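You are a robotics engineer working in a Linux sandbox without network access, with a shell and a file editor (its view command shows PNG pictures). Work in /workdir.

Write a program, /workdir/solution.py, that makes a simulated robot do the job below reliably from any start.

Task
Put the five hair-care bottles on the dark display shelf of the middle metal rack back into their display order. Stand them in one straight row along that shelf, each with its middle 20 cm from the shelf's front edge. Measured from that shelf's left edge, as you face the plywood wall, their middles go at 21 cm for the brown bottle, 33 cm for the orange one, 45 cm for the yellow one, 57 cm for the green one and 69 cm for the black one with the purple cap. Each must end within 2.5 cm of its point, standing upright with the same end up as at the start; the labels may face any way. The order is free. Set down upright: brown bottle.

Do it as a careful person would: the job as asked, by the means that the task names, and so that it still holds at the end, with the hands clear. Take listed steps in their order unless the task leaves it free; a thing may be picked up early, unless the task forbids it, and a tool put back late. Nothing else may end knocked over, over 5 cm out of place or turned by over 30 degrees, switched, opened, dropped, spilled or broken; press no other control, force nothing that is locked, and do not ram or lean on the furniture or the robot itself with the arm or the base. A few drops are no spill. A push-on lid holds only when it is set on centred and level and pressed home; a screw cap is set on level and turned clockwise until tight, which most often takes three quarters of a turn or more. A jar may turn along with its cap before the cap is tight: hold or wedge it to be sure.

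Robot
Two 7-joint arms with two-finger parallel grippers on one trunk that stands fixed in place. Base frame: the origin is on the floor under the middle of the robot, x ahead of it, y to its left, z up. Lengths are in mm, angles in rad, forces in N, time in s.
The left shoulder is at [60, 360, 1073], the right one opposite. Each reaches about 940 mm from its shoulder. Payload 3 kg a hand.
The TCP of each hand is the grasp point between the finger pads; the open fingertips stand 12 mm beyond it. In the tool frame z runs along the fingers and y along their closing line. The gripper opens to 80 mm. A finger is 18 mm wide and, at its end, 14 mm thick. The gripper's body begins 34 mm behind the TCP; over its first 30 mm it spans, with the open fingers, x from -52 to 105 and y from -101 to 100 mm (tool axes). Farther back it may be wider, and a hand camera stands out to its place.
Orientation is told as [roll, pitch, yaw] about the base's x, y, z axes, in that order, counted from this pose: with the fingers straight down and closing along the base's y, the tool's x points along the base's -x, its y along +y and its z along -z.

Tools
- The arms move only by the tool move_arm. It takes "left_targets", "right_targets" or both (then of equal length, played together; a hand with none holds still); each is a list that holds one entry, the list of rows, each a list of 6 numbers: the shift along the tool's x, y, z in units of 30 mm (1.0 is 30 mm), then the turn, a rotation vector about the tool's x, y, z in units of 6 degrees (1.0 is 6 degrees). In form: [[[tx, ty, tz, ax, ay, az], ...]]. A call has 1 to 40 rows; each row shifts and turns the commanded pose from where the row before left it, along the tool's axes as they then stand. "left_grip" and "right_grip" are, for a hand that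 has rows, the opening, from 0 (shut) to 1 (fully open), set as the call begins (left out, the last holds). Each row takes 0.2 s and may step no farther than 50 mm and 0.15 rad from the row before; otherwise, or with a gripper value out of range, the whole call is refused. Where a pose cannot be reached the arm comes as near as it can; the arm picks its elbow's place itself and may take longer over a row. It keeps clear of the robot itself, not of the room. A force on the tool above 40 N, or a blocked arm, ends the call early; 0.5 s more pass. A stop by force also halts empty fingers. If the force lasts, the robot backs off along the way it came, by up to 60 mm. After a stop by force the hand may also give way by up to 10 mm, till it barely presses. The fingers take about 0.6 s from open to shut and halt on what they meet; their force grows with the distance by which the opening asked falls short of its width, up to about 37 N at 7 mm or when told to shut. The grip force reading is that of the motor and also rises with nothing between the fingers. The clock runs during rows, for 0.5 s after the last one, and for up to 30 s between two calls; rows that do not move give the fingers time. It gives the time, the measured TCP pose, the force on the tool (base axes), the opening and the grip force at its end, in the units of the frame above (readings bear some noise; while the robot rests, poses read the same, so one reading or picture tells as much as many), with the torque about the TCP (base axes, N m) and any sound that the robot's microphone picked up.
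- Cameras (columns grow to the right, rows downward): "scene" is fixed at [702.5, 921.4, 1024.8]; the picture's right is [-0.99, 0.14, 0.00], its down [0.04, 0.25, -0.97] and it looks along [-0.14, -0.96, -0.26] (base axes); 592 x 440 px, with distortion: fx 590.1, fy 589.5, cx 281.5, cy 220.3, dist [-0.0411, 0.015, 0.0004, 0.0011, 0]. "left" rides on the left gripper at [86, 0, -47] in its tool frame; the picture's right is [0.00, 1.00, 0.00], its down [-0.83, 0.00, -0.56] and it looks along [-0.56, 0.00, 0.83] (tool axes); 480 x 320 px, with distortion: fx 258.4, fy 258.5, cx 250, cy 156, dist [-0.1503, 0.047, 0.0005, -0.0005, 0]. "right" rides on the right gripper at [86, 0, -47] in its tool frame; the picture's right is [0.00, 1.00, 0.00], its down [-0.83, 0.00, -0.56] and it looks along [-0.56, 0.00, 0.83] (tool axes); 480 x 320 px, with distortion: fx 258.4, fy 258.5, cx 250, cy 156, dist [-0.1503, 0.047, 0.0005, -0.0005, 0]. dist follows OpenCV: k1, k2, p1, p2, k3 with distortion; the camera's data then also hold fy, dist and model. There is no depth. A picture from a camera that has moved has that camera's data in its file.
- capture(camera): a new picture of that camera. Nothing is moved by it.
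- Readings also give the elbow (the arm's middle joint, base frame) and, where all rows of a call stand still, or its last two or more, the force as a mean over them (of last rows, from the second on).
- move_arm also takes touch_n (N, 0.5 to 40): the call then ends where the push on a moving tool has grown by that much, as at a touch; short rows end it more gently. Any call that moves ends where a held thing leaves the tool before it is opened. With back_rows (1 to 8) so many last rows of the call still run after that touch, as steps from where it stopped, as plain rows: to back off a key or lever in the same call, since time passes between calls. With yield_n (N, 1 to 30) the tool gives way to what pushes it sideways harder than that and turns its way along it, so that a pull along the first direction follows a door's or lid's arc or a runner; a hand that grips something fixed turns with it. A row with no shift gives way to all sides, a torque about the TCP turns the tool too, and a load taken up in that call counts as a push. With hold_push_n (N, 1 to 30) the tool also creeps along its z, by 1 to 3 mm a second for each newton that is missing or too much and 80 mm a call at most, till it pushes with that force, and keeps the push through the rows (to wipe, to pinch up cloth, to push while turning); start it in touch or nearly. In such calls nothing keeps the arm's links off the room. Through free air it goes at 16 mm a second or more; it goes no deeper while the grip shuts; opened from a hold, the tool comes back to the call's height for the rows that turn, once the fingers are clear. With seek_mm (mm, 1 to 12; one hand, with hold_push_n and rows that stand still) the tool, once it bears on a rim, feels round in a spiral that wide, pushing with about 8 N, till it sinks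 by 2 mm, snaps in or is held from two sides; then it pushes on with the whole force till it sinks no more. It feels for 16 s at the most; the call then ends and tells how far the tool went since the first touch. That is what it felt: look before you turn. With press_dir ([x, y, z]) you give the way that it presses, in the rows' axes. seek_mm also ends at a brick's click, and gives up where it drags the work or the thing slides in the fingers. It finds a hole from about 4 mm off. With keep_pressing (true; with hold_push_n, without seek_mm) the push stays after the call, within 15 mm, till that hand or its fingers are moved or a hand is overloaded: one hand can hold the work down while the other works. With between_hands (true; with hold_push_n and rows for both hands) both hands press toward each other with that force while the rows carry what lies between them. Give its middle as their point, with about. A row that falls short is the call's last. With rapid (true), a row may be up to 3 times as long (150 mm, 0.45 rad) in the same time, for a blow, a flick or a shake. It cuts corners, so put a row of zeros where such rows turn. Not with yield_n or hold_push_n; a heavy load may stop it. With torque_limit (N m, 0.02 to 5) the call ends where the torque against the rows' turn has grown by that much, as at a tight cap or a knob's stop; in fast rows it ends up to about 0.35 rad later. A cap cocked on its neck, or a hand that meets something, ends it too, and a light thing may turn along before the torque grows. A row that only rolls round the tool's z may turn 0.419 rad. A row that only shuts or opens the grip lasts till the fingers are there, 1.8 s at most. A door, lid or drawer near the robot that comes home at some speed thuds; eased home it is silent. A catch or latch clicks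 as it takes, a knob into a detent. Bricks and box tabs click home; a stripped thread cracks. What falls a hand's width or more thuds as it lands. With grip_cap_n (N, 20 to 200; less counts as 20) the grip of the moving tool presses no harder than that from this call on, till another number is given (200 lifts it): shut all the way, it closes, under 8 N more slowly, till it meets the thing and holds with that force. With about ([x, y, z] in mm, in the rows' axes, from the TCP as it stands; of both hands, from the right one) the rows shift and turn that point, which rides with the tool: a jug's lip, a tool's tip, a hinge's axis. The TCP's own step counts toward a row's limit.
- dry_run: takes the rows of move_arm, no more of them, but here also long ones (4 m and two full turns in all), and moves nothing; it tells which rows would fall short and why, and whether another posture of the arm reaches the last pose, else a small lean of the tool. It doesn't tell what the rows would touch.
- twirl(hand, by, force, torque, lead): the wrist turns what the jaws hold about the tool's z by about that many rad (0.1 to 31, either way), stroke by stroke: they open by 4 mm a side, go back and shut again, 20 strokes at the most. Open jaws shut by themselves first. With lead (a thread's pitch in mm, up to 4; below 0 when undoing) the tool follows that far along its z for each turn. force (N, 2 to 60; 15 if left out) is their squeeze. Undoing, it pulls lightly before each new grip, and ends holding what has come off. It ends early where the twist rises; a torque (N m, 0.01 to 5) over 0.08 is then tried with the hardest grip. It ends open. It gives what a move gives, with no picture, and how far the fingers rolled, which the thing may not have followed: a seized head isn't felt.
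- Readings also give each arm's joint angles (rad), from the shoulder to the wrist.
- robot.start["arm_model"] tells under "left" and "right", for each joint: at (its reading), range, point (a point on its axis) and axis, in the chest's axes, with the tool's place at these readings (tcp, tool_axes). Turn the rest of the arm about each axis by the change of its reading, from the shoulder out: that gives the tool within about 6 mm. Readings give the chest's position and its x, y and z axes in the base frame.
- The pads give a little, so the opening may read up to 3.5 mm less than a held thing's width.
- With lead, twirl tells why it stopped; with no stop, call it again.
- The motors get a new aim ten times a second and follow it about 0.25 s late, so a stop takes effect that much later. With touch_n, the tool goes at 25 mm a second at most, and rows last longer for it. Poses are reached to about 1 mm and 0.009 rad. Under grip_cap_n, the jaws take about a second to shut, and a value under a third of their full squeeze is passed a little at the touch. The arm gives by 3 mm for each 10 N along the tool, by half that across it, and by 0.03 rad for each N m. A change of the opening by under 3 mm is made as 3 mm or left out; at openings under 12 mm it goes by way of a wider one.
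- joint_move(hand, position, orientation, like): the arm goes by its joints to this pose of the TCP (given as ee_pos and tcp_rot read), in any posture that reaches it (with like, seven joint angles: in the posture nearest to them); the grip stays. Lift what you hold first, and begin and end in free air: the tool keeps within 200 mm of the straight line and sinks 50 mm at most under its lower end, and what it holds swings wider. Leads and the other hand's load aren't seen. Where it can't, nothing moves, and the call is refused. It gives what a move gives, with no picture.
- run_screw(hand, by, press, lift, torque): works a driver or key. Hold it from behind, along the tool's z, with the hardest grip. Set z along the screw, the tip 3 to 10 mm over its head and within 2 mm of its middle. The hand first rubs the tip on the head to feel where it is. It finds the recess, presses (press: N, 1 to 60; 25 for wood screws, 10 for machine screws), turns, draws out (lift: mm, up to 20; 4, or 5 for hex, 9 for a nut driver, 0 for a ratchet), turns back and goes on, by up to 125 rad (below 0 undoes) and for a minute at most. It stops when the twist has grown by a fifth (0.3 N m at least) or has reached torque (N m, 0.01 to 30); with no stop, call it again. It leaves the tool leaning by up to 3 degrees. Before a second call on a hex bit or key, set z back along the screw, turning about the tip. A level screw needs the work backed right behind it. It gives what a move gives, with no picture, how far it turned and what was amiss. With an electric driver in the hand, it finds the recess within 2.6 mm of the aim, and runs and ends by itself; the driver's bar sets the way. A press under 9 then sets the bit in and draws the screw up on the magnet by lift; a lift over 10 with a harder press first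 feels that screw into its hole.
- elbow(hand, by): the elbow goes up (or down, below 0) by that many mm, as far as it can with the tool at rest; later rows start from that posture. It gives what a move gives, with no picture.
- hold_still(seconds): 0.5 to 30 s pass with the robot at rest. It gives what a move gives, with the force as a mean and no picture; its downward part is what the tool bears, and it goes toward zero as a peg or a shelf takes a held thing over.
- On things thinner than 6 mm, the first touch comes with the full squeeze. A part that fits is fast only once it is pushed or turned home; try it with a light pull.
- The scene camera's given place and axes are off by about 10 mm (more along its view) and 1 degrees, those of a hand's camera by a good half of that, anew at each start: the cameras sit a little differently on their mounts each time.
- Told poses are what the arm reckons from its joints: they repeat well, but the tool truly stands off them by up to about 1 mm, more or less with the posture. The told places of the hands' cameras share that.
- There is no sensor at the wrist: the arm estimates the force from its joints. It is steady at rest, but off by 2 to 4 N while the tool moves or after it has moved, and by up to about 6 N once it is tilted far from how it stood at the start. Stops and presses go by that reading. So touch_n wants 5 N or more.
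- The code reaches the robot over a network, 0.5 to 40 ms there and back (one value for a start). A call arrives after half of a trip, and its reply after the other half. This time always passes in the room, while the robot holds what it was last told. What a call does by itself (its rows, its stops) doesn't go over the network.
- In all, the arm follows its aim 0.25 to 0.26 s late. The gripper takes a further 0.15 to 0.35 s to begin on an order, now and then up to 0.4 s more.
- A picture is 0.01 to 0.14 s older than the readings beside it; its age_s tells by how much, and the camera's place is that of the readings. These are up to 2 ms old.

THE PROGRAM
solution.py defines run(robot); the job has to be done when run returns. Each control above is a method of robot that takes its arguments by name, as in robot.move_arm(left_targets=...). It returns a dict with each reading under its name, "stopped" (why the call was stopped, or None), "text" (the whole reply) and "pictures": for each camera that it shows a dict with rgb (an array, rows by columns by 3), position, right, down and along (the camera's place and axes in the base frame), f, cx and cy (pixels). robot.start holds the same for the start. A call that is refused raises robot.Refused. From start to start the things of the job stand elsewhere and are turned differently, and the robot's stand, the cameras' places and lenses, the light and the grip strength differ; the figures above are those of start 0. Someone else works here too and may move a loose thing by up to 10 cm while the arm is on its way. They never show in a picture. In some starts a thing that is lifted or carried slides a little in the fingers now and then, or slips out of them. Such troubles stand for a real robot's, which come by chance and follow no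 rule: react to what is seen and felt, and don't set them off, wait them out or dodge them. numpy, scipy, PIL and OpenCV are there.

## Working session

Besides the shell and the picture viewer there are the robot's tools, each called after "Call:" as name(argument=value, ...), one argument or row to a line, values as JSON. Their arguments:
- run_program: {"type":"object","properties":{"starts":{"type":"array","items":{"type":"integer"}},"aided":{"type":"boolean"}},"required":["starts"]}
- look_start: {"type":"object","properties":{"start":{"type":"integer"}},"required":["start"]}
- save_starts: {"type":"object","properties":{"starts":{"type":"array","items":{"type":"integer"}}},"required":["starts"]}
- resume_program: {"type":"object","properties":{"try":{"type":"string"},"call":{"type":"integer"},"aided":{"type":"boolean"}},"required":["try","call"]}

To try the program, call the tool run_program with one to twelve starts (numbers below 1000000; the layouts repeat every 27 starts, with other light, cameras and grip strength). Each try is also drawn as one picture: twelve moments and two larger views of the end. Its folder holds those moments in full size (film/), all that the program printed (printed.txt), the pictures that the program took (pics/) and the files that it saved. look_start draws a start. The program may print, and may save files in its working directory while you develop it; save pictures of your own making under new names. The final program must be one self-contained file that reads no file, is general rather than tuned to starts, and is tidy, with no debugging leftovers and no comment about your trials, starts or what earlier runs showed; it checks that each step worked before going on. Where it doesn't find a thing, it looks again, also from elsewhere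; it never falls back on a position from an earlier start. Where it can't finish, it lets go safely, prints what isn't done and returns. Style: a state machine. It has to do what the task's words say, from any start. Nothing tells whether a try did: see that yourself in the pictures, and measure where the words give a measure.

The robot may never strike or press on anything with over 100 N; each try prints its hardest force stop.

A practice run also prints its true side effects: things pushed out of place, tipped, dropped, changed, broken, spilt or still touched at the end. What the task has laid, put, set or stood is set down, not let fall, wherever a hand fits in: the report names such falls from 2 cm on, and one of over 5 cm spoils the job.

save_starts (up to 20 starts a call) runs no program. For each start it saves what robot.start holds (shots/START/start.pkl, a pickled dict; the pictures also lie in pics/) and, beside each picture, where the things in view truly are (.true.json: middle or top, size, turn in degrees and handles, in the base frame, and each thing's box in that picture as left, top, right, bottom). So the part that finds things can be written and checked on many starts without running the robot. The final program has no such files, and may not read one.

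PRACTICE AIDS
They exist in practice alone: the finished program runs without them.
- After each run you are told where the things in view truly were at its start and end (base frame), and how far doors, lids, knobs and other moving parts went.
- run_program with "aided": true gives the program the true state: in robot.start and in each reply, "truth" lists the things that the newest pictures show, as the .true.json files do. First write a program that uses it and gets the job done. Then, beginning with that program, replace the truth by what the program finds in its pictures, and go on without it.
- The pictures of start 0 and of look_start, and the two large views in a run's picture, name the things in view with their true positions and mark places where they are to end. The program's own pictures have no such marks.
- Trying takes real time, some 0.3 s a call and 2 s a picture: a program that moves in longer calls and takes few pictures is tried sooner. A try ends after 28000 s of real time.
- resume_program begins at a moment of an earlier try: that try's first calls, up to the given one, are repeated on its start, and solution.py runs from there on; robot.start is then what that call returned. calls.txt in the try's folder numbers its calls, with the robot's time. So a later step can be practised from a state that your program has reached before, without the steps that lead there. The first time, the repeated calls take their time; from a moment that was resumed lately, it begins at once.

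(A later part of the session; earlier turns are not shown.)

View /workdir/pics/t.png

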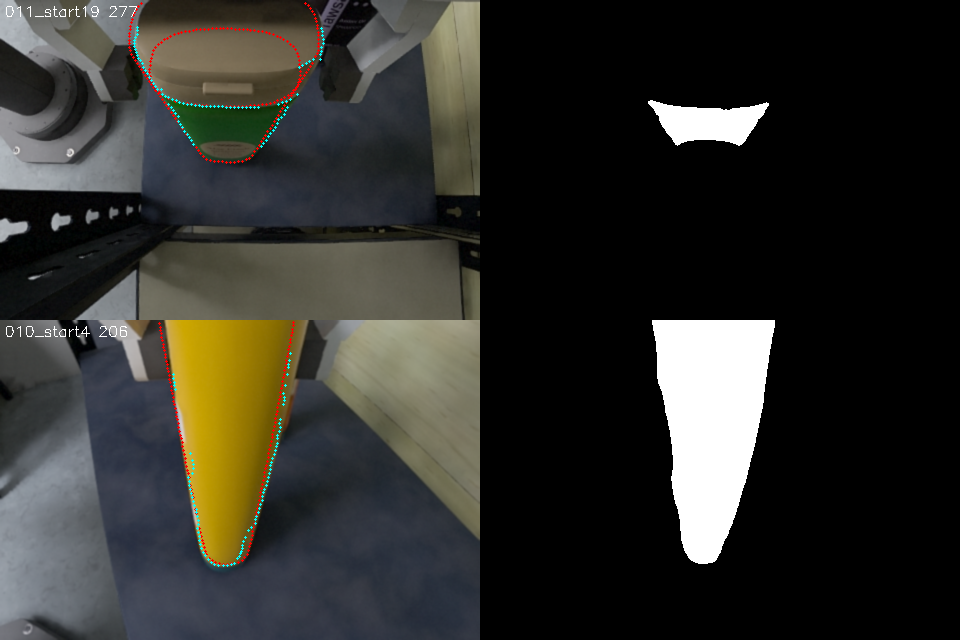

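```bash
cd /workdir; ls; wc -l src/*.py; cat src/head.py src/a_vision.py
```

```text
build.sh
calib.pkl
colstat.py
dev.py
dv.py
edgeprof.py
ev.sh
fitshape.py
mounts_true.pkl
mounts_true10.pkl
out.txt
pics
runs
sheet.py
sheet2.py
shots
solution.py
src
src_v0
start0
tab.py
tplan.py
tshelf.py
tv.py
wall.py
wire.py
  412 src/a_vision.py
  336 src/b_plan.py
  308 src/c_job.py
   10 src/head.py
   45 src/z_dev.py
 1111 total
from collections import namedtuple
from functools import lru_cache
from itertools import product

import cv2
import numpy as np
from scipy.sparse import csr_matrix
from scipy.sparse.csgraph import dijkstra
from scipy.spatial.transform import Rotation

# ------------------------------------------------------------------ the things

ROW_DEPTH = 200.0
ROW_PLACES = {"brown": 210.0, "orange": 330.0, "yellow": 450.0, "green": 570.0, "black": 690.0}
SHELF_WIDTH, SHELF_DEPTH, SHELF_HEIGHT = 900.0, 348.0, 600.0

Shape = namedtuple("Shape", "long short height parts")
Part = namedtuple("Part", "colour foot top rounding")
SHAPES = {
    "brown": Shape(29.5, 20.5, 213.0, (Part("brown", 19.0, 210.5, 3.0),)),
    "orange": Shape(29.5, 20.5, 213.0, (Part("orange", 19.0, 210.5, 3.0),)),
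    "yellow": Shape(29.5, 20.5, 213.0, (Part("yellow", 19.0, 210.5, 3.0),)),
    "green": Shape(30.7, 17.2, 214.0, (Part("green", 3.0, 187.0, 0.0), Part("tan", 187.0, 213.5, 3.5))),
    "black": Shape(32.5, 17.7, 219.0, (Part("purple", 182.0, 217.5, 2.0),)),
}
SQUARENESS = 2.7
SPECK = cv2.getStructuringElement(cv2.MORPH_ELLIPSE, (5, 5))

# Ranges of hue (degrees) and saturation, and the least brightness, after white balance.
COLOURS = {
    "orange": ((12, 34), (0.78, 1.01), 0.14),
    "yellow": ((36, 54), (0.87, 1.01), 0.20),
    "brown": ((27, 49), (0.50, 0.86), 0.08),
    "green": ((95, 140), (0.60, 1.01), 0.07),
    "tan": ((26, 44), (0.27, 0.53), 0.16),
    "purple": ((244, 280), (0.22, 0.60), 0.16),
}


def turn_z(angle):
    c, s = np.cos(angle), np.sin(angle)
    return np.array([[c, -s, 0.0], [s, c, 0.0], [0.0, 0.0, 1.0]])


def turn(vector):
    return cv2.Rodrigues(np.asarray(vector, float))[0]


def wrap(angle, period=2 * np.pi):
    return (angle + period / 2) % period - period / 2


def section(shape, count, inset=0.0):
    """Points round the oval section of a bottle."""
    t = (np.arange(count) + 0.5) * 2 * np.pi / count
    ring = np.stack([np.cos(t), np.sin(t)], 1)
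    ring /= (np.abs(ring) ** SQUARENESS).sum(1, keepdims=True) ** (1 / SQUARENESS)
    return ring * [shape.long - inset, shape.short - inset]


@lru_cache(maxsize=None)
def hull_points(shape, part):
    """Points whose convex hull is one coloured part of a bottle, in the bottle's axes."""
    r = part.rounding
    levels = [(part.foot, 0.0), (part.top - r, 0.0), (part.top - 0.3 * r, 0.3 * r), (part.top, r)]
    return np.vstack([np.c_[section(shape, 40, inset), np.full(40, z)] for z, inset in levels])


def bottle_axes(pose):
    """A pose is the foot's x, y, z, the long side's heading, and the lean about x and y."""
    return turn([pose[4], pose[5], 0.0]) @ turn_z(pose[3])


def pose_of(foot, axes):
    tip = np.cross([0, 0, 1.0], axes[:, 2])
    lean = tip * np.arccos(np.clip(axes[2, 2], -1, 1)) / (np.linalg.norm(tip) + 1e-12)
    long_side = turn(-lean) @ axes[:, 0]
    return np.r_[foot, np.arctan2(long_side[1], long_side[0]), lean[:2]]


def on_bottle(pose, points):
    return points @ bottle_axes(pose).T + pose[:3]


# ---------------------------------------------------------------------- seeing


def white_of(picture):
    """A camera's colour cast, from the white fingers at the foot of its picture."""
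    image = cv2.GaussianBlur(picture["rgb"].astype(np.float32) / 255, (0, 0), 1.0)
    pixels = image[3 * len(image) // 4:].reshape(-1, 3)
    high, low = pixels.max(1), pixels.min(1)
    grey = pixels[(high < 0.96) & (high > 0.1) & (low > 0.78 * high) & (pixels[:, 2] > 0.88 * pixels[:, 1])]
    if len(grey) < 100:
        return np.ones(3, np.float32)
    grey = grey[grey[:, 1] >= np.median(grey[:, 1])]
    return np.median(grey / grey[:, 1:2], 0)


class View:
    """A hand camera's picture, white-balanced and sorted by colour."""

    def __init__(self, picture, white, mount, tool, other_hand_balls):
        self.mount, self.tool, self.other_hand_balls = mount, tool, other_hand_balls
        self.told_place = np.array(picture["position"], float)
        self.told_axes = np.array([picture["right"], picture["down"], picture["along"]], float)
        self.focal = np.array([picture["f"], picture.get("fy", picture["f"])], float)
        self.centre = np.array([picture["cx"], picture["cy"]], float)
        self.dist = np.array(picture.get("dist", np.zeros(5)), float)
        image = picture["rgb"].astype(np.float32) / 255 / white
        self.size = np.array(image.shape[1::-1])
        self.image = cv2.GaussianBlur(image, (0, 0), 0.6)
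        hue, sat, val = cv2.split(cv2.cvtColor(cv2.GaussianBlur(image, (0, 0), 1.0), cv2.COLOR_RGB2HSV))
        self.masks = {}
        for colour, (hues, sats, least) in COLOURS.items():
            mask = (hue > hues[0]) & (hue < hues[1]) & (sat > sats[0]) & (sat < sats[1]) & (val > least)
            self.masks[colour] = cv2.morphologyEx(mask.astype(np.uint8), cv2.MORPH_OPEN, SPECK)

    def frame(self):
        """The camera's place and axes, corrected by the mount's shift and turn."""
        return self.told_place + self.mount[:3] @ self.told_axes, turn(self.mount[3:]) @ self.told_axes

    def in_camera(self, points):
        place, axes = self.frame()
        return (points - place) @ axes.T

    def project(self, points):
        """Pixels of points; those that the lens cannot see land far outside the picture."""
        local = self.in_camera(points)
        flat = local[..., :2] / np.maximum(local[..., 2:], 1.0)
        x, y = flat[..., 0], flat[..., 1]
        r2 = np.minimum(x * x + y * y, 2.2)
        k1, k2, p1, p2, k3 = self.dist
        bent = flat * (1 + r2 * (k1 + r2 * (k2 + r2 * k3)))[..., None]
        skew = np.stack([2 * p1 * x * y + p2 * (r2 + 2 * x * x), p1 * (r2 + 2 * y * y) + 2 * p2 * x * y], -1)
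        return (bent + skew * (r2 < 2.2)[..., None]) * self.focal + self.centre

    def rays(self, pixels):
        lens = np.array([[self.focal[0], 0, self.centre[0]], [0, self.focal[1], self.centre[1]], [0, 0, 1]])
        flat = cv2.undistortPoints(pixels.astype(float)[:, None], lens, self.dist)[:, 0]
        return np.c_[flat, np.ones(len(flat))] @ self.frame()[1]

    def inside(self, pixels, margin=2):
        return ((pixels >= margin) & (pixels <= self.size - 1 - margin)).all(-1)

    @staticmethod
    def sample(image, pixels):
        pixels = np.clip(pixels, -9, 9999).astype(np.float32)
        return cv2.remap(image, pixels[..., 0], pixels[..., 1], cv2.INTER_LINEAR, borderMode=cv2.BORDER_REPLICATE)

    def behind_hands(self, points):
        """Which points the hand's own fingers or the other hand may hide."""
        place, axes, opening = self.tool
        eye = (self.frame()[0] - place) @ axes
        aim = (points - place) @ axes - eye
        hidden = np.zeros(aim.shape[:-1], bool)
        for x in (-10.0, 0.0, 12.0):
            share = (x - eye[0]) / np.minimum(aim[..., 0], -1e-6)
            y, z = np.abs(eye[1] + share * aim[..., 1]) - opening / 2, eye[2] + share * aim[..., 2]
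            hidden |= (share < 1.02) & (z < 16) & (y > -3) & (y < 20 + np.maximum(0, -z))
        for ball in self.other_hand_balls:
            centre = (ball[:3] - place) @ axes - eye
            share = np.clip(aim @ centre / (aim * aim).sum(-1), 0, 1)
            hidden |= np.linalg.norm(share[..., None] * aim - centre, axis=-1) < ball[3] + 3
        return hidden

    def behind_bottles(self, points, poses):
        """Which points the given bottles hide."""
        hidden = np.zeros(len(points), bool)
        for name, pose in poses.items():
            shape, axes = SHAPES[name], bottle_axes(pose)
            start = (points - pose[:3]) @ axes
            way = (self.frame()[0] - pose[:3]) @ axes - start
            scale = np.array([shape.long, shape.short]) + 5.0
            flat_start, flat_way = start[:, :2] / scale, way[:, :2] / scale
            limit = np.clip((shape.height + 3 - start[:, 2]) / np.maximum(way[:, 2], 1e-6), 0, 1)
            share = np.clip(-(flat_start * flat_way).sum(1) / ((flat_way ** 2).sum(1) + 1e-9), 0, limit)
            hidden |= (np.linalg.norm(flat_start + share[:, None] * flat_way, axis=1) < 1.05) & (limit > 0)
        return hidden

    def outline(self, shape, part, pose):
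        """Points (in the bottle's axes) evenly spread along a part's outline, with pixels and outward normals."""
        points = hull_points(shape, part)
        local = self.in_camera(on_bottle(pose, points))
        points, local = points[local[:, 2] > 15], local[local[:, 2] > 15]
        if len(points) < 20:
            return np.zeros((0, 3)), np.zeros((0, 2)), np.zeros((0, 2))
        flat = local[:, :2] / local[:, 2:]
        ring = cv2.convexHull(flat.astype(np.float32), returnPoints=False)[:, 0]
        ring = np.r_[ring, ring[0]]
        along = np.r_[0, np.cumsum(np.linalg.norm(np.diff(flat[ring], axis=0), axis=1))]
        steps = np.linspace(0, along[-1], int(np.clip(along[-1] * self.focal[0] / 4, 24, 400)), endpoint=False)
        weighted = np.c_[points[ring], np.ones(len(ring))] / local[ring, 2:]
        spread = np.stack([np.interp(steps, along, column) for column in weighted.T], 1)
        spread = spread[:, :3] / spread[:, 3:]
        pixels = self.project(on_bottle(pose, spread))
        tangent = np.roll(pixels, -1, 0) - np.roll(pixels, 1, 0)
        normals = np.c_[tangent[:, 1], -tangent[:, 0]] / (np.linalg.norm(tangent, axis=1, keepdims=True) + 1e-9)
        return spread, pixels, normals


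Edges = namedtuple("Edges", "view name points pixels normals expected")


def find_edges(view, name, pose, others, reach, below=np.inf):
    """Looks across the outline that a pose predicts for the places where the bottle's colour ends."""
    shape = SHAPES[name]
    offsets = np.arange(-reach - 5, reach + 6, dtype=float)
    found, expected = [np.zeros((0, 7))], 0
    for part in shape.parts:
        points, pixels, normals = view.outline(shape, part, pose)
        world = on_bottle(pose, points)
        keep = view.inside(pixels, 5) & ~view.behind_hands(world) & ~view.behind_bottles(world, others)
        keep &= points[:, 2] < (below if part is shape.parts[-1] else min(below, part.top - 8))
        points, pixels, normals = points[keep], pixels[keep], normals[keep]
        expected += len(points)
        if not len(points):
            continue
        line = pixels[:, None] + offsets[None, :, None] * normals[:, None]
        mask = view.sample(view.masks[part.colour].astype(np.float32), line)
        sums = np.c_[np.zeros(len(mask)), np.cumsum(mask, 1)]
        at = np.arange(5, len(offsets) - 5)
        step = (sums[:, at] - sums[:, at - 5]) - (sums[:, at + 6] - sums[:, at + 1])
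        best = np.argmax(step - 0.04 * np.abs(offsets[at]), 1)
        rough = pixels + offsets[at][best][:, None] * normals
        across = view.sample(view.image, rough[:, None] + np.arange(-3.0, 4.0)[None, :, None] * normals[:, None])
        contrast = across[:, 0] - across[:, -1]
        strength = (contrast ** 2).sum(1)
        share = ((across - across[:, -1:]) * contrast[:, None]).sum(2) / (strength[:, None] + 1e-9)
        fine = np.clip(share, 0, 1).sum(1) - 3.5
        good = (step[np.arange(len(step)), best] > 3.0) & (strength > 0.05 ** 2) & view.inside(rough, 4)
        found.append(np.c_[points, rough + fine[:, None] * normals, normals][good])
    found = np.vstack(found)
    return Edges(view, name, found[:, :3], found[:, 3:5], found[:, 5:], expected)


def misfit(edges, pose):
    """How far, in pixels, each edge that was found lies off the outline."""
    return ((edges.view.project(on_bottle(pose, edges.points)) - edges.pixels) * edges.normals).sum(1)


def robust_fit(residuals, start, steps, spread, tolerance, rounds=3):
    """Gauss-Newton with outliers weighed down and a soft pull to the start; gives the values and their sigmas."""
    values, pull = np.array(start, float), np.diag(1 / np.asarray(spread, float) ** 2)
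    for _ in range(rounds):
        now = residuals(values)
        slopes = np.stack([(residuals(values + step * unit) - now) / step
                           for step, unit in zip(steps, np.eye(len(values)))], 1)
        weighed = slopes.T / (1 + (now / tolerance) ** 2)
        firmness = weighed @ slopes + pull
        values -= np.linalg.solve(firmness, weighed @ now + pull @ (values - start))
    return values, np.sqrt(np.diag(np.linalg.inv(firmness)))


Fit = namedtuple("Fit", "pose matched expected sigma")
STANDING = [0, 1, 3]
POSE_STEPS = np.array([0.1, 0.1, 0.1, 0.002, 0.001, 0.001])
POSE_SPREAD = np.array([8.0, 8.0, 8.0, 0.4, 0.1, 0.1])


def fit_bottle(views, name, pose, others, free=STANDING, reaches=(14, 8, 5, 3), below=np.inf):
    """Moves a pose, in its free values, till its outlines lie on the edges in the views."""
    pose, sigma = np.array(pose, float), np.zeros(6)

    def varied(values):
        result = pose.copy()
        result[free] = values
        return result

    for reach in reaches:
        edges = [find_edges(view, name, pose, others, reach, below) for view in views]
        values, sigma[free] = robust_fit(lambda v: np.concatenate([misfit(e, varied(v)) for e in edges]),
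                                         pose[free], POSE_STEPS[free], POSE_SPREAD[free], reach / 4, 2)
        pose = varied(values)
    matched = sum(int((np.abs(misfit(e, pose)) < 1.5).sum()) for e in edges)
    return Fit(pose, matched, sum(e.expected for e in edges), sigma)


def fit_rim(view, name, pose, others):
    """Shifts a pose till the lower rim of the bottle's main colour lies where a close view shows it."""
    return fit_bottle([view], name, pose, others, [0, 1], (20, 10, 4), SHAPES[name].parts[0].foot + 12)


def search_rim(view, name, pose, others):
    """Finds that rim anywhere within a few centimetres."""
    starts = [pose + [dx, dy, 0, 0, 0, 0] for dx, dy in product((0, -24, 24), repeat=2)]
    return max((fit_rim(view, name, start, others) for start in starts), key=lambda fit: fit.matched)


def is_sure(fit):
    return fit.matched >= max(35, 0.55 * fit.expected) and fit.sigma[:2].max() < 1.0


def search_bottle(views, name, area, height, others):
    """Finds a standing bottle anywhere in an area (x0, x1, y0, y1): votes for its place, then fits its outline."""
    shape = SHAPES[name]
    part = shape.parts[0]
    grid = np.stack(np.meshgrid(np.arange(area[0], area[1], 7.0), np.arange(area[2], area[3], 7.0)), -1).reshape(-1, 2)
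    core = np.vstack([np.c_[section(shape._replace(long=14.0, short=14.0), 4), np.full(4, z)]
                      for z in np.linspace(part.foot + 3, part.top - 3, 5)])
    votes = np.zeros(len(grid))
    for view in views:
        pixels = np.argwhere(view.masks[part.colour])[:, ::-1]
        if len(pixels) < 120:
            continue
        eye, rays = view.frame()[0], view.rays(pixels[np.linspace(0, len(pixels) - 1, 80).astype(int)])
        slope = rays[:, :2] / np.maximum(-rays[:, 2:], 1e-3)
        near, way = eye[:2] + slope * (eye[2] - height - part.top), slope * (part.top - part.foot)
        gap = grid[:, None] - near
        gap -= np.clip((gap * way).sum(2) / ((way ** 2).sum(1) + 1e-9), 0, 1)[..., None] * way
        explained = np.clip((36 - np.linalg.norm(gap, axis=2)) / 14, 0, 1).mean(1)
        spots = view.project(np.c_[grid, np.full(len(grid), height)][:, None] + core)
        missing = view.inside(spots) & (view.sample(view.masks[part.colour], spots) == 0)
        votes += explained * (1 - 0.5 * missing.mean(1))
    if votes.max() < 0.2:
        return None
    x, y = grid[np.argmax(votes)]
    fits = [fit_bottle(views, name, [x, y, height, heading, 0, 0], others, reaches=(20, 12, 8, 5, 3))
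            for heading in (0.0, np.pi / 3, -np.pi / 3)]
    return max(fits, key=lambda fit: fit.matched)


def calibrate(views, mounts, area):
    """Finds both cameras' mounts, the shelf's height and the bottles from views taken at different turns."""
    poses, edges = {}, []
    for name in SHAPES:
        sightings = [(view, search_bottle([view], name, area, SHELF_HEIGHT, {})) for view in views]
        sightings = [(view, fit) for view, fit in sightings if fit and fit.matched >= max(20, 0.35 * fit.expected)]
        if not sightings:
            continue
        heading = np.angle(sum(np.exp(2j * fit.pose[3]) / fit.sigma[3] ** 2 for _, fit in sightings)) / 2
        poses[name] = np.r_[np.median([fit.pose[:3] for _, fit in sightings], 0), heading, 0, 0]
        for view, fit in sightings:
            found = find_edges(view, name, fit.pose, {}, 5)
            edges.append(found._replace(points=found.points @ turn_z(fit.pose[3] - heading).T))
    if len(poses) < 3:
        return None

    def residuals(values):
        for mount, part in zip(mounts.values(), values[:12].reshape(2, 6)):
            mount[:] = part
        for pose, (x, y, heading) in zip(poses.values(), values[13:].reshape(-1, 3)):
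            pose[:4] = x, y, values[12], heading
        return np.concatenate([misfit(e, poses[e.name]) for e in edges])

    values = np.r_[np.zeros(12), SHELF_HEIGHT, np.concatenate([pose[STANDING] for pose in poses.values()])]
    steps = np.r_[np.tile([0.1] * 3 + [0.0005] * 3, 2), 0.1, np.tile(POSE_STEPS[STANDING], len(poses))]
    spread = np.r_[np.tile([6.0] * 3 + [0.015] * 3, 2), 2.0, np.tile(POSE_SPREAD[STANDING], len(poses))]
    for reach in (16, 10, 6, 4, 3, 3):
        values, _ = robust_fit(residuals, values, steps, spread, reach / 3)
        residuals(values)
        edges = [find_edges(view, name, pose, without(poses, name), reach)
                 for view in views for name, pose in poses.items()]
    if (np.abs(residuals(values)) < 1.5).sum() < 0.55 * sum(e.expected for e in edges):
        return None
    return values[12], poses


def without(poses, name):
    return {other: pose for other, pose in poses.items() if other != name}


class Shelf:
    """The display shelf. Its axes start at the middle of the front edge: x into the rack, y to the left, z up."""

    def __init__(self, origin, heading):
        self.origin, self.axes = np.array(origin, float), turn_z(heading)

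    def local(self, points):
        return (points - self.origin) @ self.axes

    def world(self, points):
        return np.asarray(points, float) @ self.axes.T + self.origin

    def goal(self, name):
        return self.world([ROW_DEPTH, SHELF_WIDTH / 2 - ROW_PLACES[name], 0.0])[:2]

    def area(self):
        corners = self.world([[x, y, 0] for x in (0, SHELF_DEPTH) for y in (-SHELF_WIDTH / 2, SHELF_WIDTH / 2)])
        return corners[:, 0].min(), corners[:, 0].max(), corners[:, 1].min(), corners[:, 1].max()


def find_shelf(views, poses, height):
    """Lays the views' brightness steps on the shelf's plane and finds the board's outline among them."""
    cell = 2.0
    xs, ys = np.arange(400, 1120, cell), np.arange(-660, 660, cell)
    plane = np.stack(np.broadcast_arrays(xs[:, None], ys[None], height), -1)
    total, count = np.zeros((2, len(xs), len(ys))), np.zeros((len(xs), len(ys)))
    for view in views:
        covered = np.zeros(view.image.shape[:2], np.uint8)
        for name, pose in poses.items():
            shape = SHAPES[name]
            pixels = view.outline(shape, Part(None, 0.0, shape.height, 0.0), pose)[1]
            if len(pixels):
                cv2.fillPoly(covered, [np.clip(pixels, -2000, 2000).astype(np.int32)], 1)
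        pixels = view.project(plane)
        free = view.inside(pixels, 4) & ~view.behind_hands(plane)
        free &= view.sample(cv2.dilate(covered, np.ones((11, 11), np.uint8)), pixels) == 0
        light = cv2.GaussianBlur(np.log(view.sample(view.image, pixels).mean(2) + 0.03), (0, 0), 1.0)
        total += np.array(np.gradient(light)) * free
        count += free
    deeper, leftward = total / np.maximum(count, 2)

    def profile(steps, shelf, across, along, axis):
        points = np.zeros((len(across), len(along), 3))
        points[..., axis], points[..., 1 - axis] = across[:, None], along[None]
        cells = (shelf.world(points)[..., :2] - [xs[0], ys[0]]) / cell
        return View.sample(steps.astype(np.float32), cells[..., ::-1]).mean(1)

    depths, headings = np.arange(740.0, 1100.0), np.radians(np.arange(-8, 8.1, 0.2))
    to_wall = np.array([profile(deeper, Shelf([0, 0, 0], heading), depths, np.arange(-300.0, 300.0, 4), 0)
                        for heading in headings])
    i, j = np.unravel_index(np.argmax(to_wall), to_wall.shape)
    shelf = Shelf(turn_z(headings[i]) @ [depths[j] - SHELF_DEPTH, 0, height], headings[i])

    middles, side = np.arange(-180.0, 180.0), np.arange(60.0, SHELF_DEPTH - 50, 2)
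    left_edge, right_edge, next_board = (profile(leftward, shelf, middles + y, side, 1) for y in (447.5, -447.5, -464))
    score = right_edge - next_board - 2 * left_edge
    k = np.argmax(score)
    if to_wall[i, j] < 0.04 or score[k] < 0.25:
        return None
    return Shelf(shelf.world([0, middles[k], 0]), headings[i])
```

```bash
cd /workdir; cat src/b_plan.py
```

```text
# -------------------------------------------------------------------- planning
#
# A hand's config is [x, y, z, yaw, pitch]: its fingers always close along a level line.
# "Room" is the least clearance of a config in mm; reach and joint limits are scaled to match.

SIDES = {"left": 1.0, "right": -1.0}
TOOL_DOWN = np.diag([-1.0, 1.0, -1.0])
FULL_OPENING = 80.0
LEAST_ROOM, AMPLE_ROOM = 4.0, 28.0
LIFT = 16.0
SKIN = 2.0
CELL, YAW_STEP = 13.0, np.radians(15)
HOVER = 290.0
PITCHES = np.radians([0, -10, 10, -20, 20, -28, 28])
DEPTHS = (28.0, 22.0)

# Boxes in the shelf's axes: four posts, the racks on both sides, the shelf overhead, the wall.
RACK = np.array([
    [[-6, 406, -600], [42, 900, 1400]], [[-6, -900, -600], [42, -406, 1400]],
    [[306, 406, -600], [356, 900, 1400]], [[306, -900, -600], [356, -406, 1400]],
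    [[0, -900, 340], [350, -455, 420]], [[-6, -900, 790], [450, 900, 900]], [[438, -900, -600], [900, 900, 1400]],
], float)

# Balls [x, y, z, radius] in the tool's axes: the gripper's body and wrist, and its camera.
HAND_BALLS = np.array(
    [[-10, y, z, 32] for y in (-72, -36, 0, 36, 72) for z in (-62, -92)]
    + [[0, y, -122, 36] for y in (-58, 58)] + [[0, 0, z, 50] for z in (-125, -165, -207, -245)]
    + [[88, 0, -52, 22], [55, 0, -78, 14]], float)
PALM_POINTS = np.array(
    [[x, y, -34, 0] for x in (-24, 24) for y in np.linspace(-100, 100, 9)]
    + [[x, y, z, 0] for x, z in ((72, -44), (92, -32), (106, -48)) for y in (-16, 16)], float)

Grip = namedtuple("Grip", "hand name config opening width across cost")
Plan = namedtuple("Plan", "grip path cost final")


def tool_axes(configs):
    configs = np.asarray(configs, float)
    angles = np.stack([configs[..., 4], configs[..., 3]], -1).reshape(-1, 2)
    return (Rotation.from_euler("yz", angles).as_matrix() @ TOOL_DOWN).reshape(configs.shape[:-1] + (3, 3))


def unit(vectors):
    return vectors / (np.linalg.norm(vectors, axis=-1, keepdims=True) + 1e-9)


def dot(a, b):
    return (a * b).sum(-1, keepdims=True)


def finger_balls(opening):
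    return np.array([[x, side * (opening / 2 + y), z, r] for side in (-1, 1) for x in (-3, 3)
                     for y, z, r in ((7, 5, 7.5), (9, -7, 7.5), (15, -18, 8), (19, -28, 8))], float)


class Arm:
    """One arm's shape with its elbow up, for keeping it off the rack and within its reach."""

    UPPER, FORE, WRIST_BACK, WRIST_UP = 326.6, 392.8, 88.0, 207.0

    def __init__(self, hand, start):
        self.side = SIDES[hand]
        self.model = start["arm_model"][hand]
        self.shoulder = np.array(start["chest position"]) + self.model["point"][0]
        self.swivel = 0.0

    def posture(self, configs):
        """The elbow, the wrist, the forearm's direction and the way from the wrist to the last joint's axis."""
        down = tool_axes(configs)[..., 2]
        last_joint = configs[:, :3] - self.WRIST_UP * down
        forearm = unit(last_joint - self.shoulder)
        for _ in range(4):
            onward = unit(forearm - dot(forearm, down) * down)
            wrist = last_joint - self.WRIST_BACK * onward
            line = unit(wrist - self.shoulder)
            span = np.minimum(dot(wrist - self.shoulder, line), self.UPPER + self.FORE - 1)
            level = unit(np.cross([0, 0, 1.0], line))
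            out = np.cos(self.swivel) * np.cross(line, level) + np.sin(self.swivel) * level
            along = (span ** 2 + self.UPPER ** 2 - self.FORE ** 2) / (2 * span)
            elbow = self.shoulder + along * line + np.sqrt(np.maximum(self.UPPER ** 2 - along ** 2, 0)) * out
            bone = unit(wrist - elbow)
            forearm = 0.978 * bone - 0.21 * unit(out - dot(out, bone) * bone)
        return elbow, wrist, forearm, onward

    def room(self, configs, shelf, boxes):
        """Clearance of the arm and hand from the rack, the end of their reach and the wrist's limits."""
        axes = tool_axes(configs)
        elbow, wrist, forearm, onward = self.posture(configs)
        inward = self.side * np.cross(axes[..., 2], onward)
        links = [(elbow, 85), (wrist, 57), (wrist + 44 * onward, 52), (wrist + 75 * inward, 55),
                 (wrist - 20 * inward, 52)]
        links += [(wrist - back * forearm + aside * inward, radius)
                  for back, aside, radius in ((70, 85, 45), (130, 70, 45), (190, 30, 55), (250, 0, 62), (320, 0, 62))]
        hand = configs[:, None, :3] + HAND_BALLS[:, :3] @ axes.transpose(0, 2, 1)
        balls = shelf.local(np.concatenate([np.stack([centre for centre, _ in links], 1), hand], 1)).astype(np.float32)
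        radii = np.r_[[radius for _, radius in links], HAND_BALLS[:, 3]]
        gaps = np.full(balls.shape[:2], np.inf, np.float32)
        for low, high in boxes.astype(np.float32):
            outside = np.maximum(np.maximum(low - balls, balls - high), 0)
            gaps = np.minimum(gaps, np.einsum("ijk,ijk->ij", outside, outside))

        line = wrist - self.shoulder
        rough = configs[:, 3] - np.arctan2(line[:, 1], line[:, 0])
        exact = np.arctan2(-dot(onward, axes[..., 1]), -dot(onward, axes[..., 0]))[:, 0]
        roll = self.side * (rough + wrap(exact - rough))
        bend = np.arccos(np.clip(dot(forearm, axes[..., 2])[:, 0], -1, 1))
        low, high = self.model["range"][6]
        return np.min([(np.sqrt(gaps) - radii).min(1) - 3, 1.5 * (712 - np.linalg.norm(line, axis=1)),
                       100 * (roll - low - 0.05), 100 * (high - roll - 0.05), 150 * (bend - 0.25),
                       dot(onward, line)[:, 0] - 100], 0)


def strain(room):
    """How much a lack of room counts against a choice."""
    return np.where(room < LEAST_ROOM, np.inf, np.maximum(AMPLE_ROOM - room, 0) / np.maximum(room, 1))


def span(a, b):
    """The length of a move, with turns counted as the way the gripper's ends go."""
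    return np.linalg.norm((np.asarray(b) - a) * [1, 1, 1, 70, 200], axis=-1)


def between(a, b, step):
    return np.linspace(a, b, int(span(a, b) / step) + 2)


def at_height(configs, z):
    configs = np.array(configs, float)
    configs[..., 2] = z
    return configs


def ticks(low, high, step, *through):
    """Evenly spread values that also hold the given ones."""
    even = np.arange(low, high, step)
    return np.union1d(even[np.abs(even[:, None] - through).min(1) > 0.3 * step], through)


def yaws_from(hand, yaw):
    steps = yaw + YAW_STEP * np.arange(-26, 27)
    return np.union1d(steps[(SIDES[hand] * steps > -4.2) & (SIDES[hand] * steps < 2.0)], yaw)


class Lattice:
    """A lattice of configs with the cheapest way to each from a start: short, and with room to spare."""

    def __init__(self, axes, start, room_of):
        self.room_of = room_of
        grid = np.stack(np.meshgrid(*axes, indexing="ij"), -1)
        self.nodes = grid.reshape(-1, 5)
        self.first = np.argmin(span(start, self.nodes))
        room = room_of(self.nodes)
        room[self.first] = max(room[self.first], LEAST_ROOM)
        toll = 0.4 + strain(room)
        index = np.arange(len(self.nodes)).reshape(grid.shape[:-1])
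        pairs = []
        for step in product((-1, 0, 1), repeat=5):
            if step > (0,) * 5 and np.count_nonzero(step) <= 2:
                here = tuple(slice(max(-d, 0), n - max(d, 0)) for d, n in zip(step, index.shape))
                there = tuple(slice(max(d, 0), n - max(-d, 0)) for d, n in zip(step, index.shape))
                pairs.append([index[here].ravel(), index[there].ravel()])
        a, b = np.concatenate(pairs, 1)
        usable = np.isfinite(toll[a] + toll[b])
        a, b = a[usable], b[usable]
        weights = span(self.nodes[a], self.nodes[b]) * (toll[a] + toll[b]) / 2
        graph = csr_matrix((weights, (a, b)), shape=(len(self.nodes),) * 2)
        self.costs, self.before = dijkstra(graph, directed=False, indices=self.first, return_predecessors=True)

    def way_to(self, last):
        """The way to a node, with its needless corners cut."""
        def cost(a, b):
            room = np.maximum(self.room_of(between(a, b, 6.0)), 1.0)
            return span(a, b) * np.mean(0.4 + np.maximum(AMPLE_ROOM - room, 0) / room)

        chain = [last]
        while chain[-1] != self.first:
            chain.append(self.before[chain[-1]])
        path = self.nodes[chain[::-1]]
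        so_far = np.r_[0, np.cumsum([cost(a, b) for a, b in zip(path, path[1:])])]
        kept = [0]
        while kept[-1] < len(path) - 1:
            i = kept[-1]
            kept.append(next(j for j in range(len(path) - 1, i, -1)
                             if cost(path[i], path[j]) <= 1.05 * (so_far[j] - so_far[i]) + 1))
        return path[kept]


class Planner:
    """Chooses grips and ways among the bottles as they were last seen."""

    def __init__(self, arms, shelf, poses):
        self.arms, self.shelf, self.poses = arms, shelf, poses
        self.hover = shelf.origin[2] + HOVER

    def rest(self, hand):
        """Where an idle hand waits: in front of the rack, with its camera on the shelf."""
        side = SIDES[hand]
        return np.array([min(self.shelf.origin[0] - 130, 440), side * 320, 1020, -side * 0.5, -0.1])

    def arm_room(self, hand, configs):
        idle = self.shelf.local(self.rest(other_hand(hand))[:3])
        boxes = np.concatenate([RACK, [[idle - [260, 125, 20], idle + [85, 125, 400]]]])
        return self.arms[hand].room(configs, self.shelf, boxes)

    def bottle_room(self, configs, balls, skip=None, level=False):
        """Clearance from the standing bottles of balls that ride with the tool, or (level) that only turn with it."""
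        axes = tool_axes(configs * [1, 1, 1, 1, not level])
        centres = configs[:, None, :3] + balls[:, :3] @ axes.transpose(0, 2, 1)
        room = np.full(len(configs), np.inf)
        for name, pose in without(self.poses, skip).items():
            shape = SHAPES[name]
            near = np.linalg.norm(configs[:, :2] - pose[:2], axis=1) < 200
            local = (centres[near] - pose[:3]) @ turn_z(pose[3])
            aside = np.hypot(np.maximum(np.abs(local[..., 0]) - shape.long + shape.short, 0), local[..., 1])
            gaps = np.maximum(aside - shape.short - SKIN - balls[:, 3],
                              4.5 * (local[..., 2] - shape.height - balls[:, 3]))
            room[near] = np.minimum(room[near], gaps.min(1))
        return room

    def open_room(self, hand, name, configs, opening):
        """Room for the open hand round a bottle and straight above it."""
        balls = np.vstack([PALM_POINTS, finger_balls(opening)])
        return np.min([self.arm_room(hand, configs), self.arm_room(hand, at_height(configs, self.hover)),
                       self.bottle_room(configs, balls, name)], 0)

    def held_room(self, grip, configs):
        """Room for the hand with its bottle, which is to stay over the shelf."""
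        shape = SHAPES[grip.name]
        ends = np.linspace(-1, 1, 3)[:, None] * (shape.long - shape.short) * np.eye(3)[int(grip.across)]
        body = np.c_[ends + [0, 0, 100], np.full(3, shape.short + SKIN)]
        x, y, _ = self.shelf.local(configs[:, :3]).T
        to_edge = np.min([x, SHELF_DEPTH - x, SHELF_WIDTH / 2 - 60 - np.abs(y)], 0)
        return np.min([self.arm_room(grip.hand, configs), self.bottle_room(configs, body, grip.name, level=True),
                       self.bottle_room(configs, np.vstack([PALM_POINTS, finger_balls(grip.width)]), grip.name),
                       0.5 * to_edge + 2], 0)

    def grips(self, name):
        """All workable grips on a bottle from above, across its thickness or its width."""
        shape, pose = SHAPES[name], self.poses[name]
        grips = []
        for hand, across in product(SIDES, (False, True)):
            width, half = (2 * shape.long, shape.short) if across else (2 * shape.short, shape.long)
            yaws = wrap(pose[3] + across * np.pi / 2, np.pi) + np.pi * np.arange(-1, 2)
            yaw, pitch, depth = np.array([c for c in product(yaws, PITCHES, DEPTHS) if not c[1] or c[2] == DEPTHS[0]]).T
            depth = np.minimum(depth, (34 - half * np.sin(np.abs(pitch))) / np.cos(pitch) - 5)
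            configs = np.c_[np.tile(pose[:2], (len(yaw), 1)), pose[2] + shape.height - depth, yaw, pitch]
            openings = np.minimum(FULL_OPENING, width + np.array([38, 26, 16]))
            rooms = np.array([np.minimum(self.open_room(hand, name, configs, opening), 0.9 * (opening - width) - 2)
                              for opening in openings])
            costs = 120 * strain(rooms.max(0)) + 60 * across + 12 * (DEPTHS[0] - depth) + 200 * np.abs(pitch) + 40 * np.abs(yaw)
            grips += [Grip(hand, name, config, opening, width, across, cost)
                      for config, opening, cost in zip(configs, openings[rooms.argmax(0)], costs) if cost < np.inf]
        return grips

    def release_costs(self, grip, places, yaws):
        """What it costs to stand a held bottle at these places, with the hand at these yaws."""
        configs = np.tile(grip.config, (len(yaws), 1))
        configs[:, :2], configs[:, 3] = places, yaws
        room = np.minimum(self.held_room(grip, configs),
                          self.open_room(grip.hand, grip.name, configs, release_opening(grip)))
        return 120 * strain(room) + 30 * np.abs(yaws)

    def carry(self, grip, start, final=True):
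        """The cheapest low way for a held bottle: to its goal, or else to a spot that is in nobody's way."""
        goal, (x0, x1, y0, y1) = self.shelf.goal(grip.name), self.shelf.area()
        y0, y1 = max(y0, min(start[1], goal[1]) - 220), min(y1, max(start[1], goal[1]) + 220)
        yaws = yaws_from(grip.hand, start[3])
        lattice = Lattice([ticks(x0, x1, CELL, start[0], goal[0]), ticks(y0, y1, CELL, start[1], goal[1]),
                           start[2], yaws, start[4]], start, lambda configs: self.held_room(grip, configs))
        spots = lattice.nodes[:, :2]
        if final:
            ends = np.flatnonzero((spots == goal).all(1))
            extra = 0.0
        else:
            goals = np.array([self.shelf.goal(name) for name in without(SHAPES, grip.name)])
            out_of_way = np.linalg.norm(spots[:, None] - goals, axis=2).min(1) > 105
            ends = np.flatnonzero(out_of_way & (np.linalg.norm(spots - start[:2], axis=1) > 60))
            extra = 400 + 1.5 * np.linalg.norm(spots[ends] - goal, axis=1)
        costs = lattice.costs[ends] + extra + self.release_costs(grip, spots[ends], lattice.nodes[ends, 3])
        if not np.isfinite(costs).any():
            return None
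        return Plan(grip, lattice.way_to(ends[np.argmin(costs)]), grip.cost + costs.min(), final)

    def choose(self, names):
        """The next bottle to move and how: straight to its goal if any can go there, else one out of the way."""
        grips = [grip for name in names for grip in self.grips(name)]
        options = []
        for grip in grips:
            goal = self.shelf.goal(grip.name)
            ending = self.release_costs(grip, goal, yaws_from(grip.hand, grip.config[3])).min()
            options.append((grip.cost + ending + 0.4 * np.linalg.norm(goal - grip.config[:2]), grip))
        best = self.cheapest(options, True)
        if best is None or best.cost > 1100:
            blocking = [name for name in names if self.is_in_way(name, names)] or names
            aside = self.cheapest([(grip.cost + 400, grip) for grip in grips if grip.name in blocking], False)
            if aside and (best is None or aside.cost < best.cost):
                return aside
        return best

    def is_in_way(self, name, names):
        return any(np.linalg.norm(self.poses[name][:2] - self.shelf.goal(other)) < 95
                   for other in names if other != name)

    def cheapest(self, options, final):
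        best = None
        for least, grip in sorted(options, key=lambda option: option[0])[:8]:
            if least == np.inf or (best and best.cost < least + 80):
                break
            plan = self.carry(grip, grip.config + [0, 0, LIFT, 0, 0], final)
            if plan and (best is None or plan.cost < best.cost):
                best = plan
        return best

    def travel(self, hand, start, end):
        """A way for the empty hand above the bottles."""
        def room(configs):
            return self.arm_room(hand, configs)

        if room(between(start, end, 12.0)).min() >= min(room(np.array([start, end])).min() - 2, 20.0):
            return np.array([start, end])
        low = np.minimum(start, end) - [130, 130, 0, 0.7, 0]
        high = np.maximum(start, end) + [130, 130, 0, 0.7, 0]
        axes = [ticks(*limits) for limits in zip(low, high, (30, 30, 200, 0.25, 0.25), start, end)]
        lattice = Lattice(axes, start, room)
        last = np.argmin(span(end, lattice.nodes))
        return lattice.way_to(last) if np.isfinite(lattice.costs[last]) else None


def other_hand(hand):
    return "right" if hand == "left" else "left"


def release_opening(grip):
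    return min(FULL_OPENING, grip.width + 28)
```

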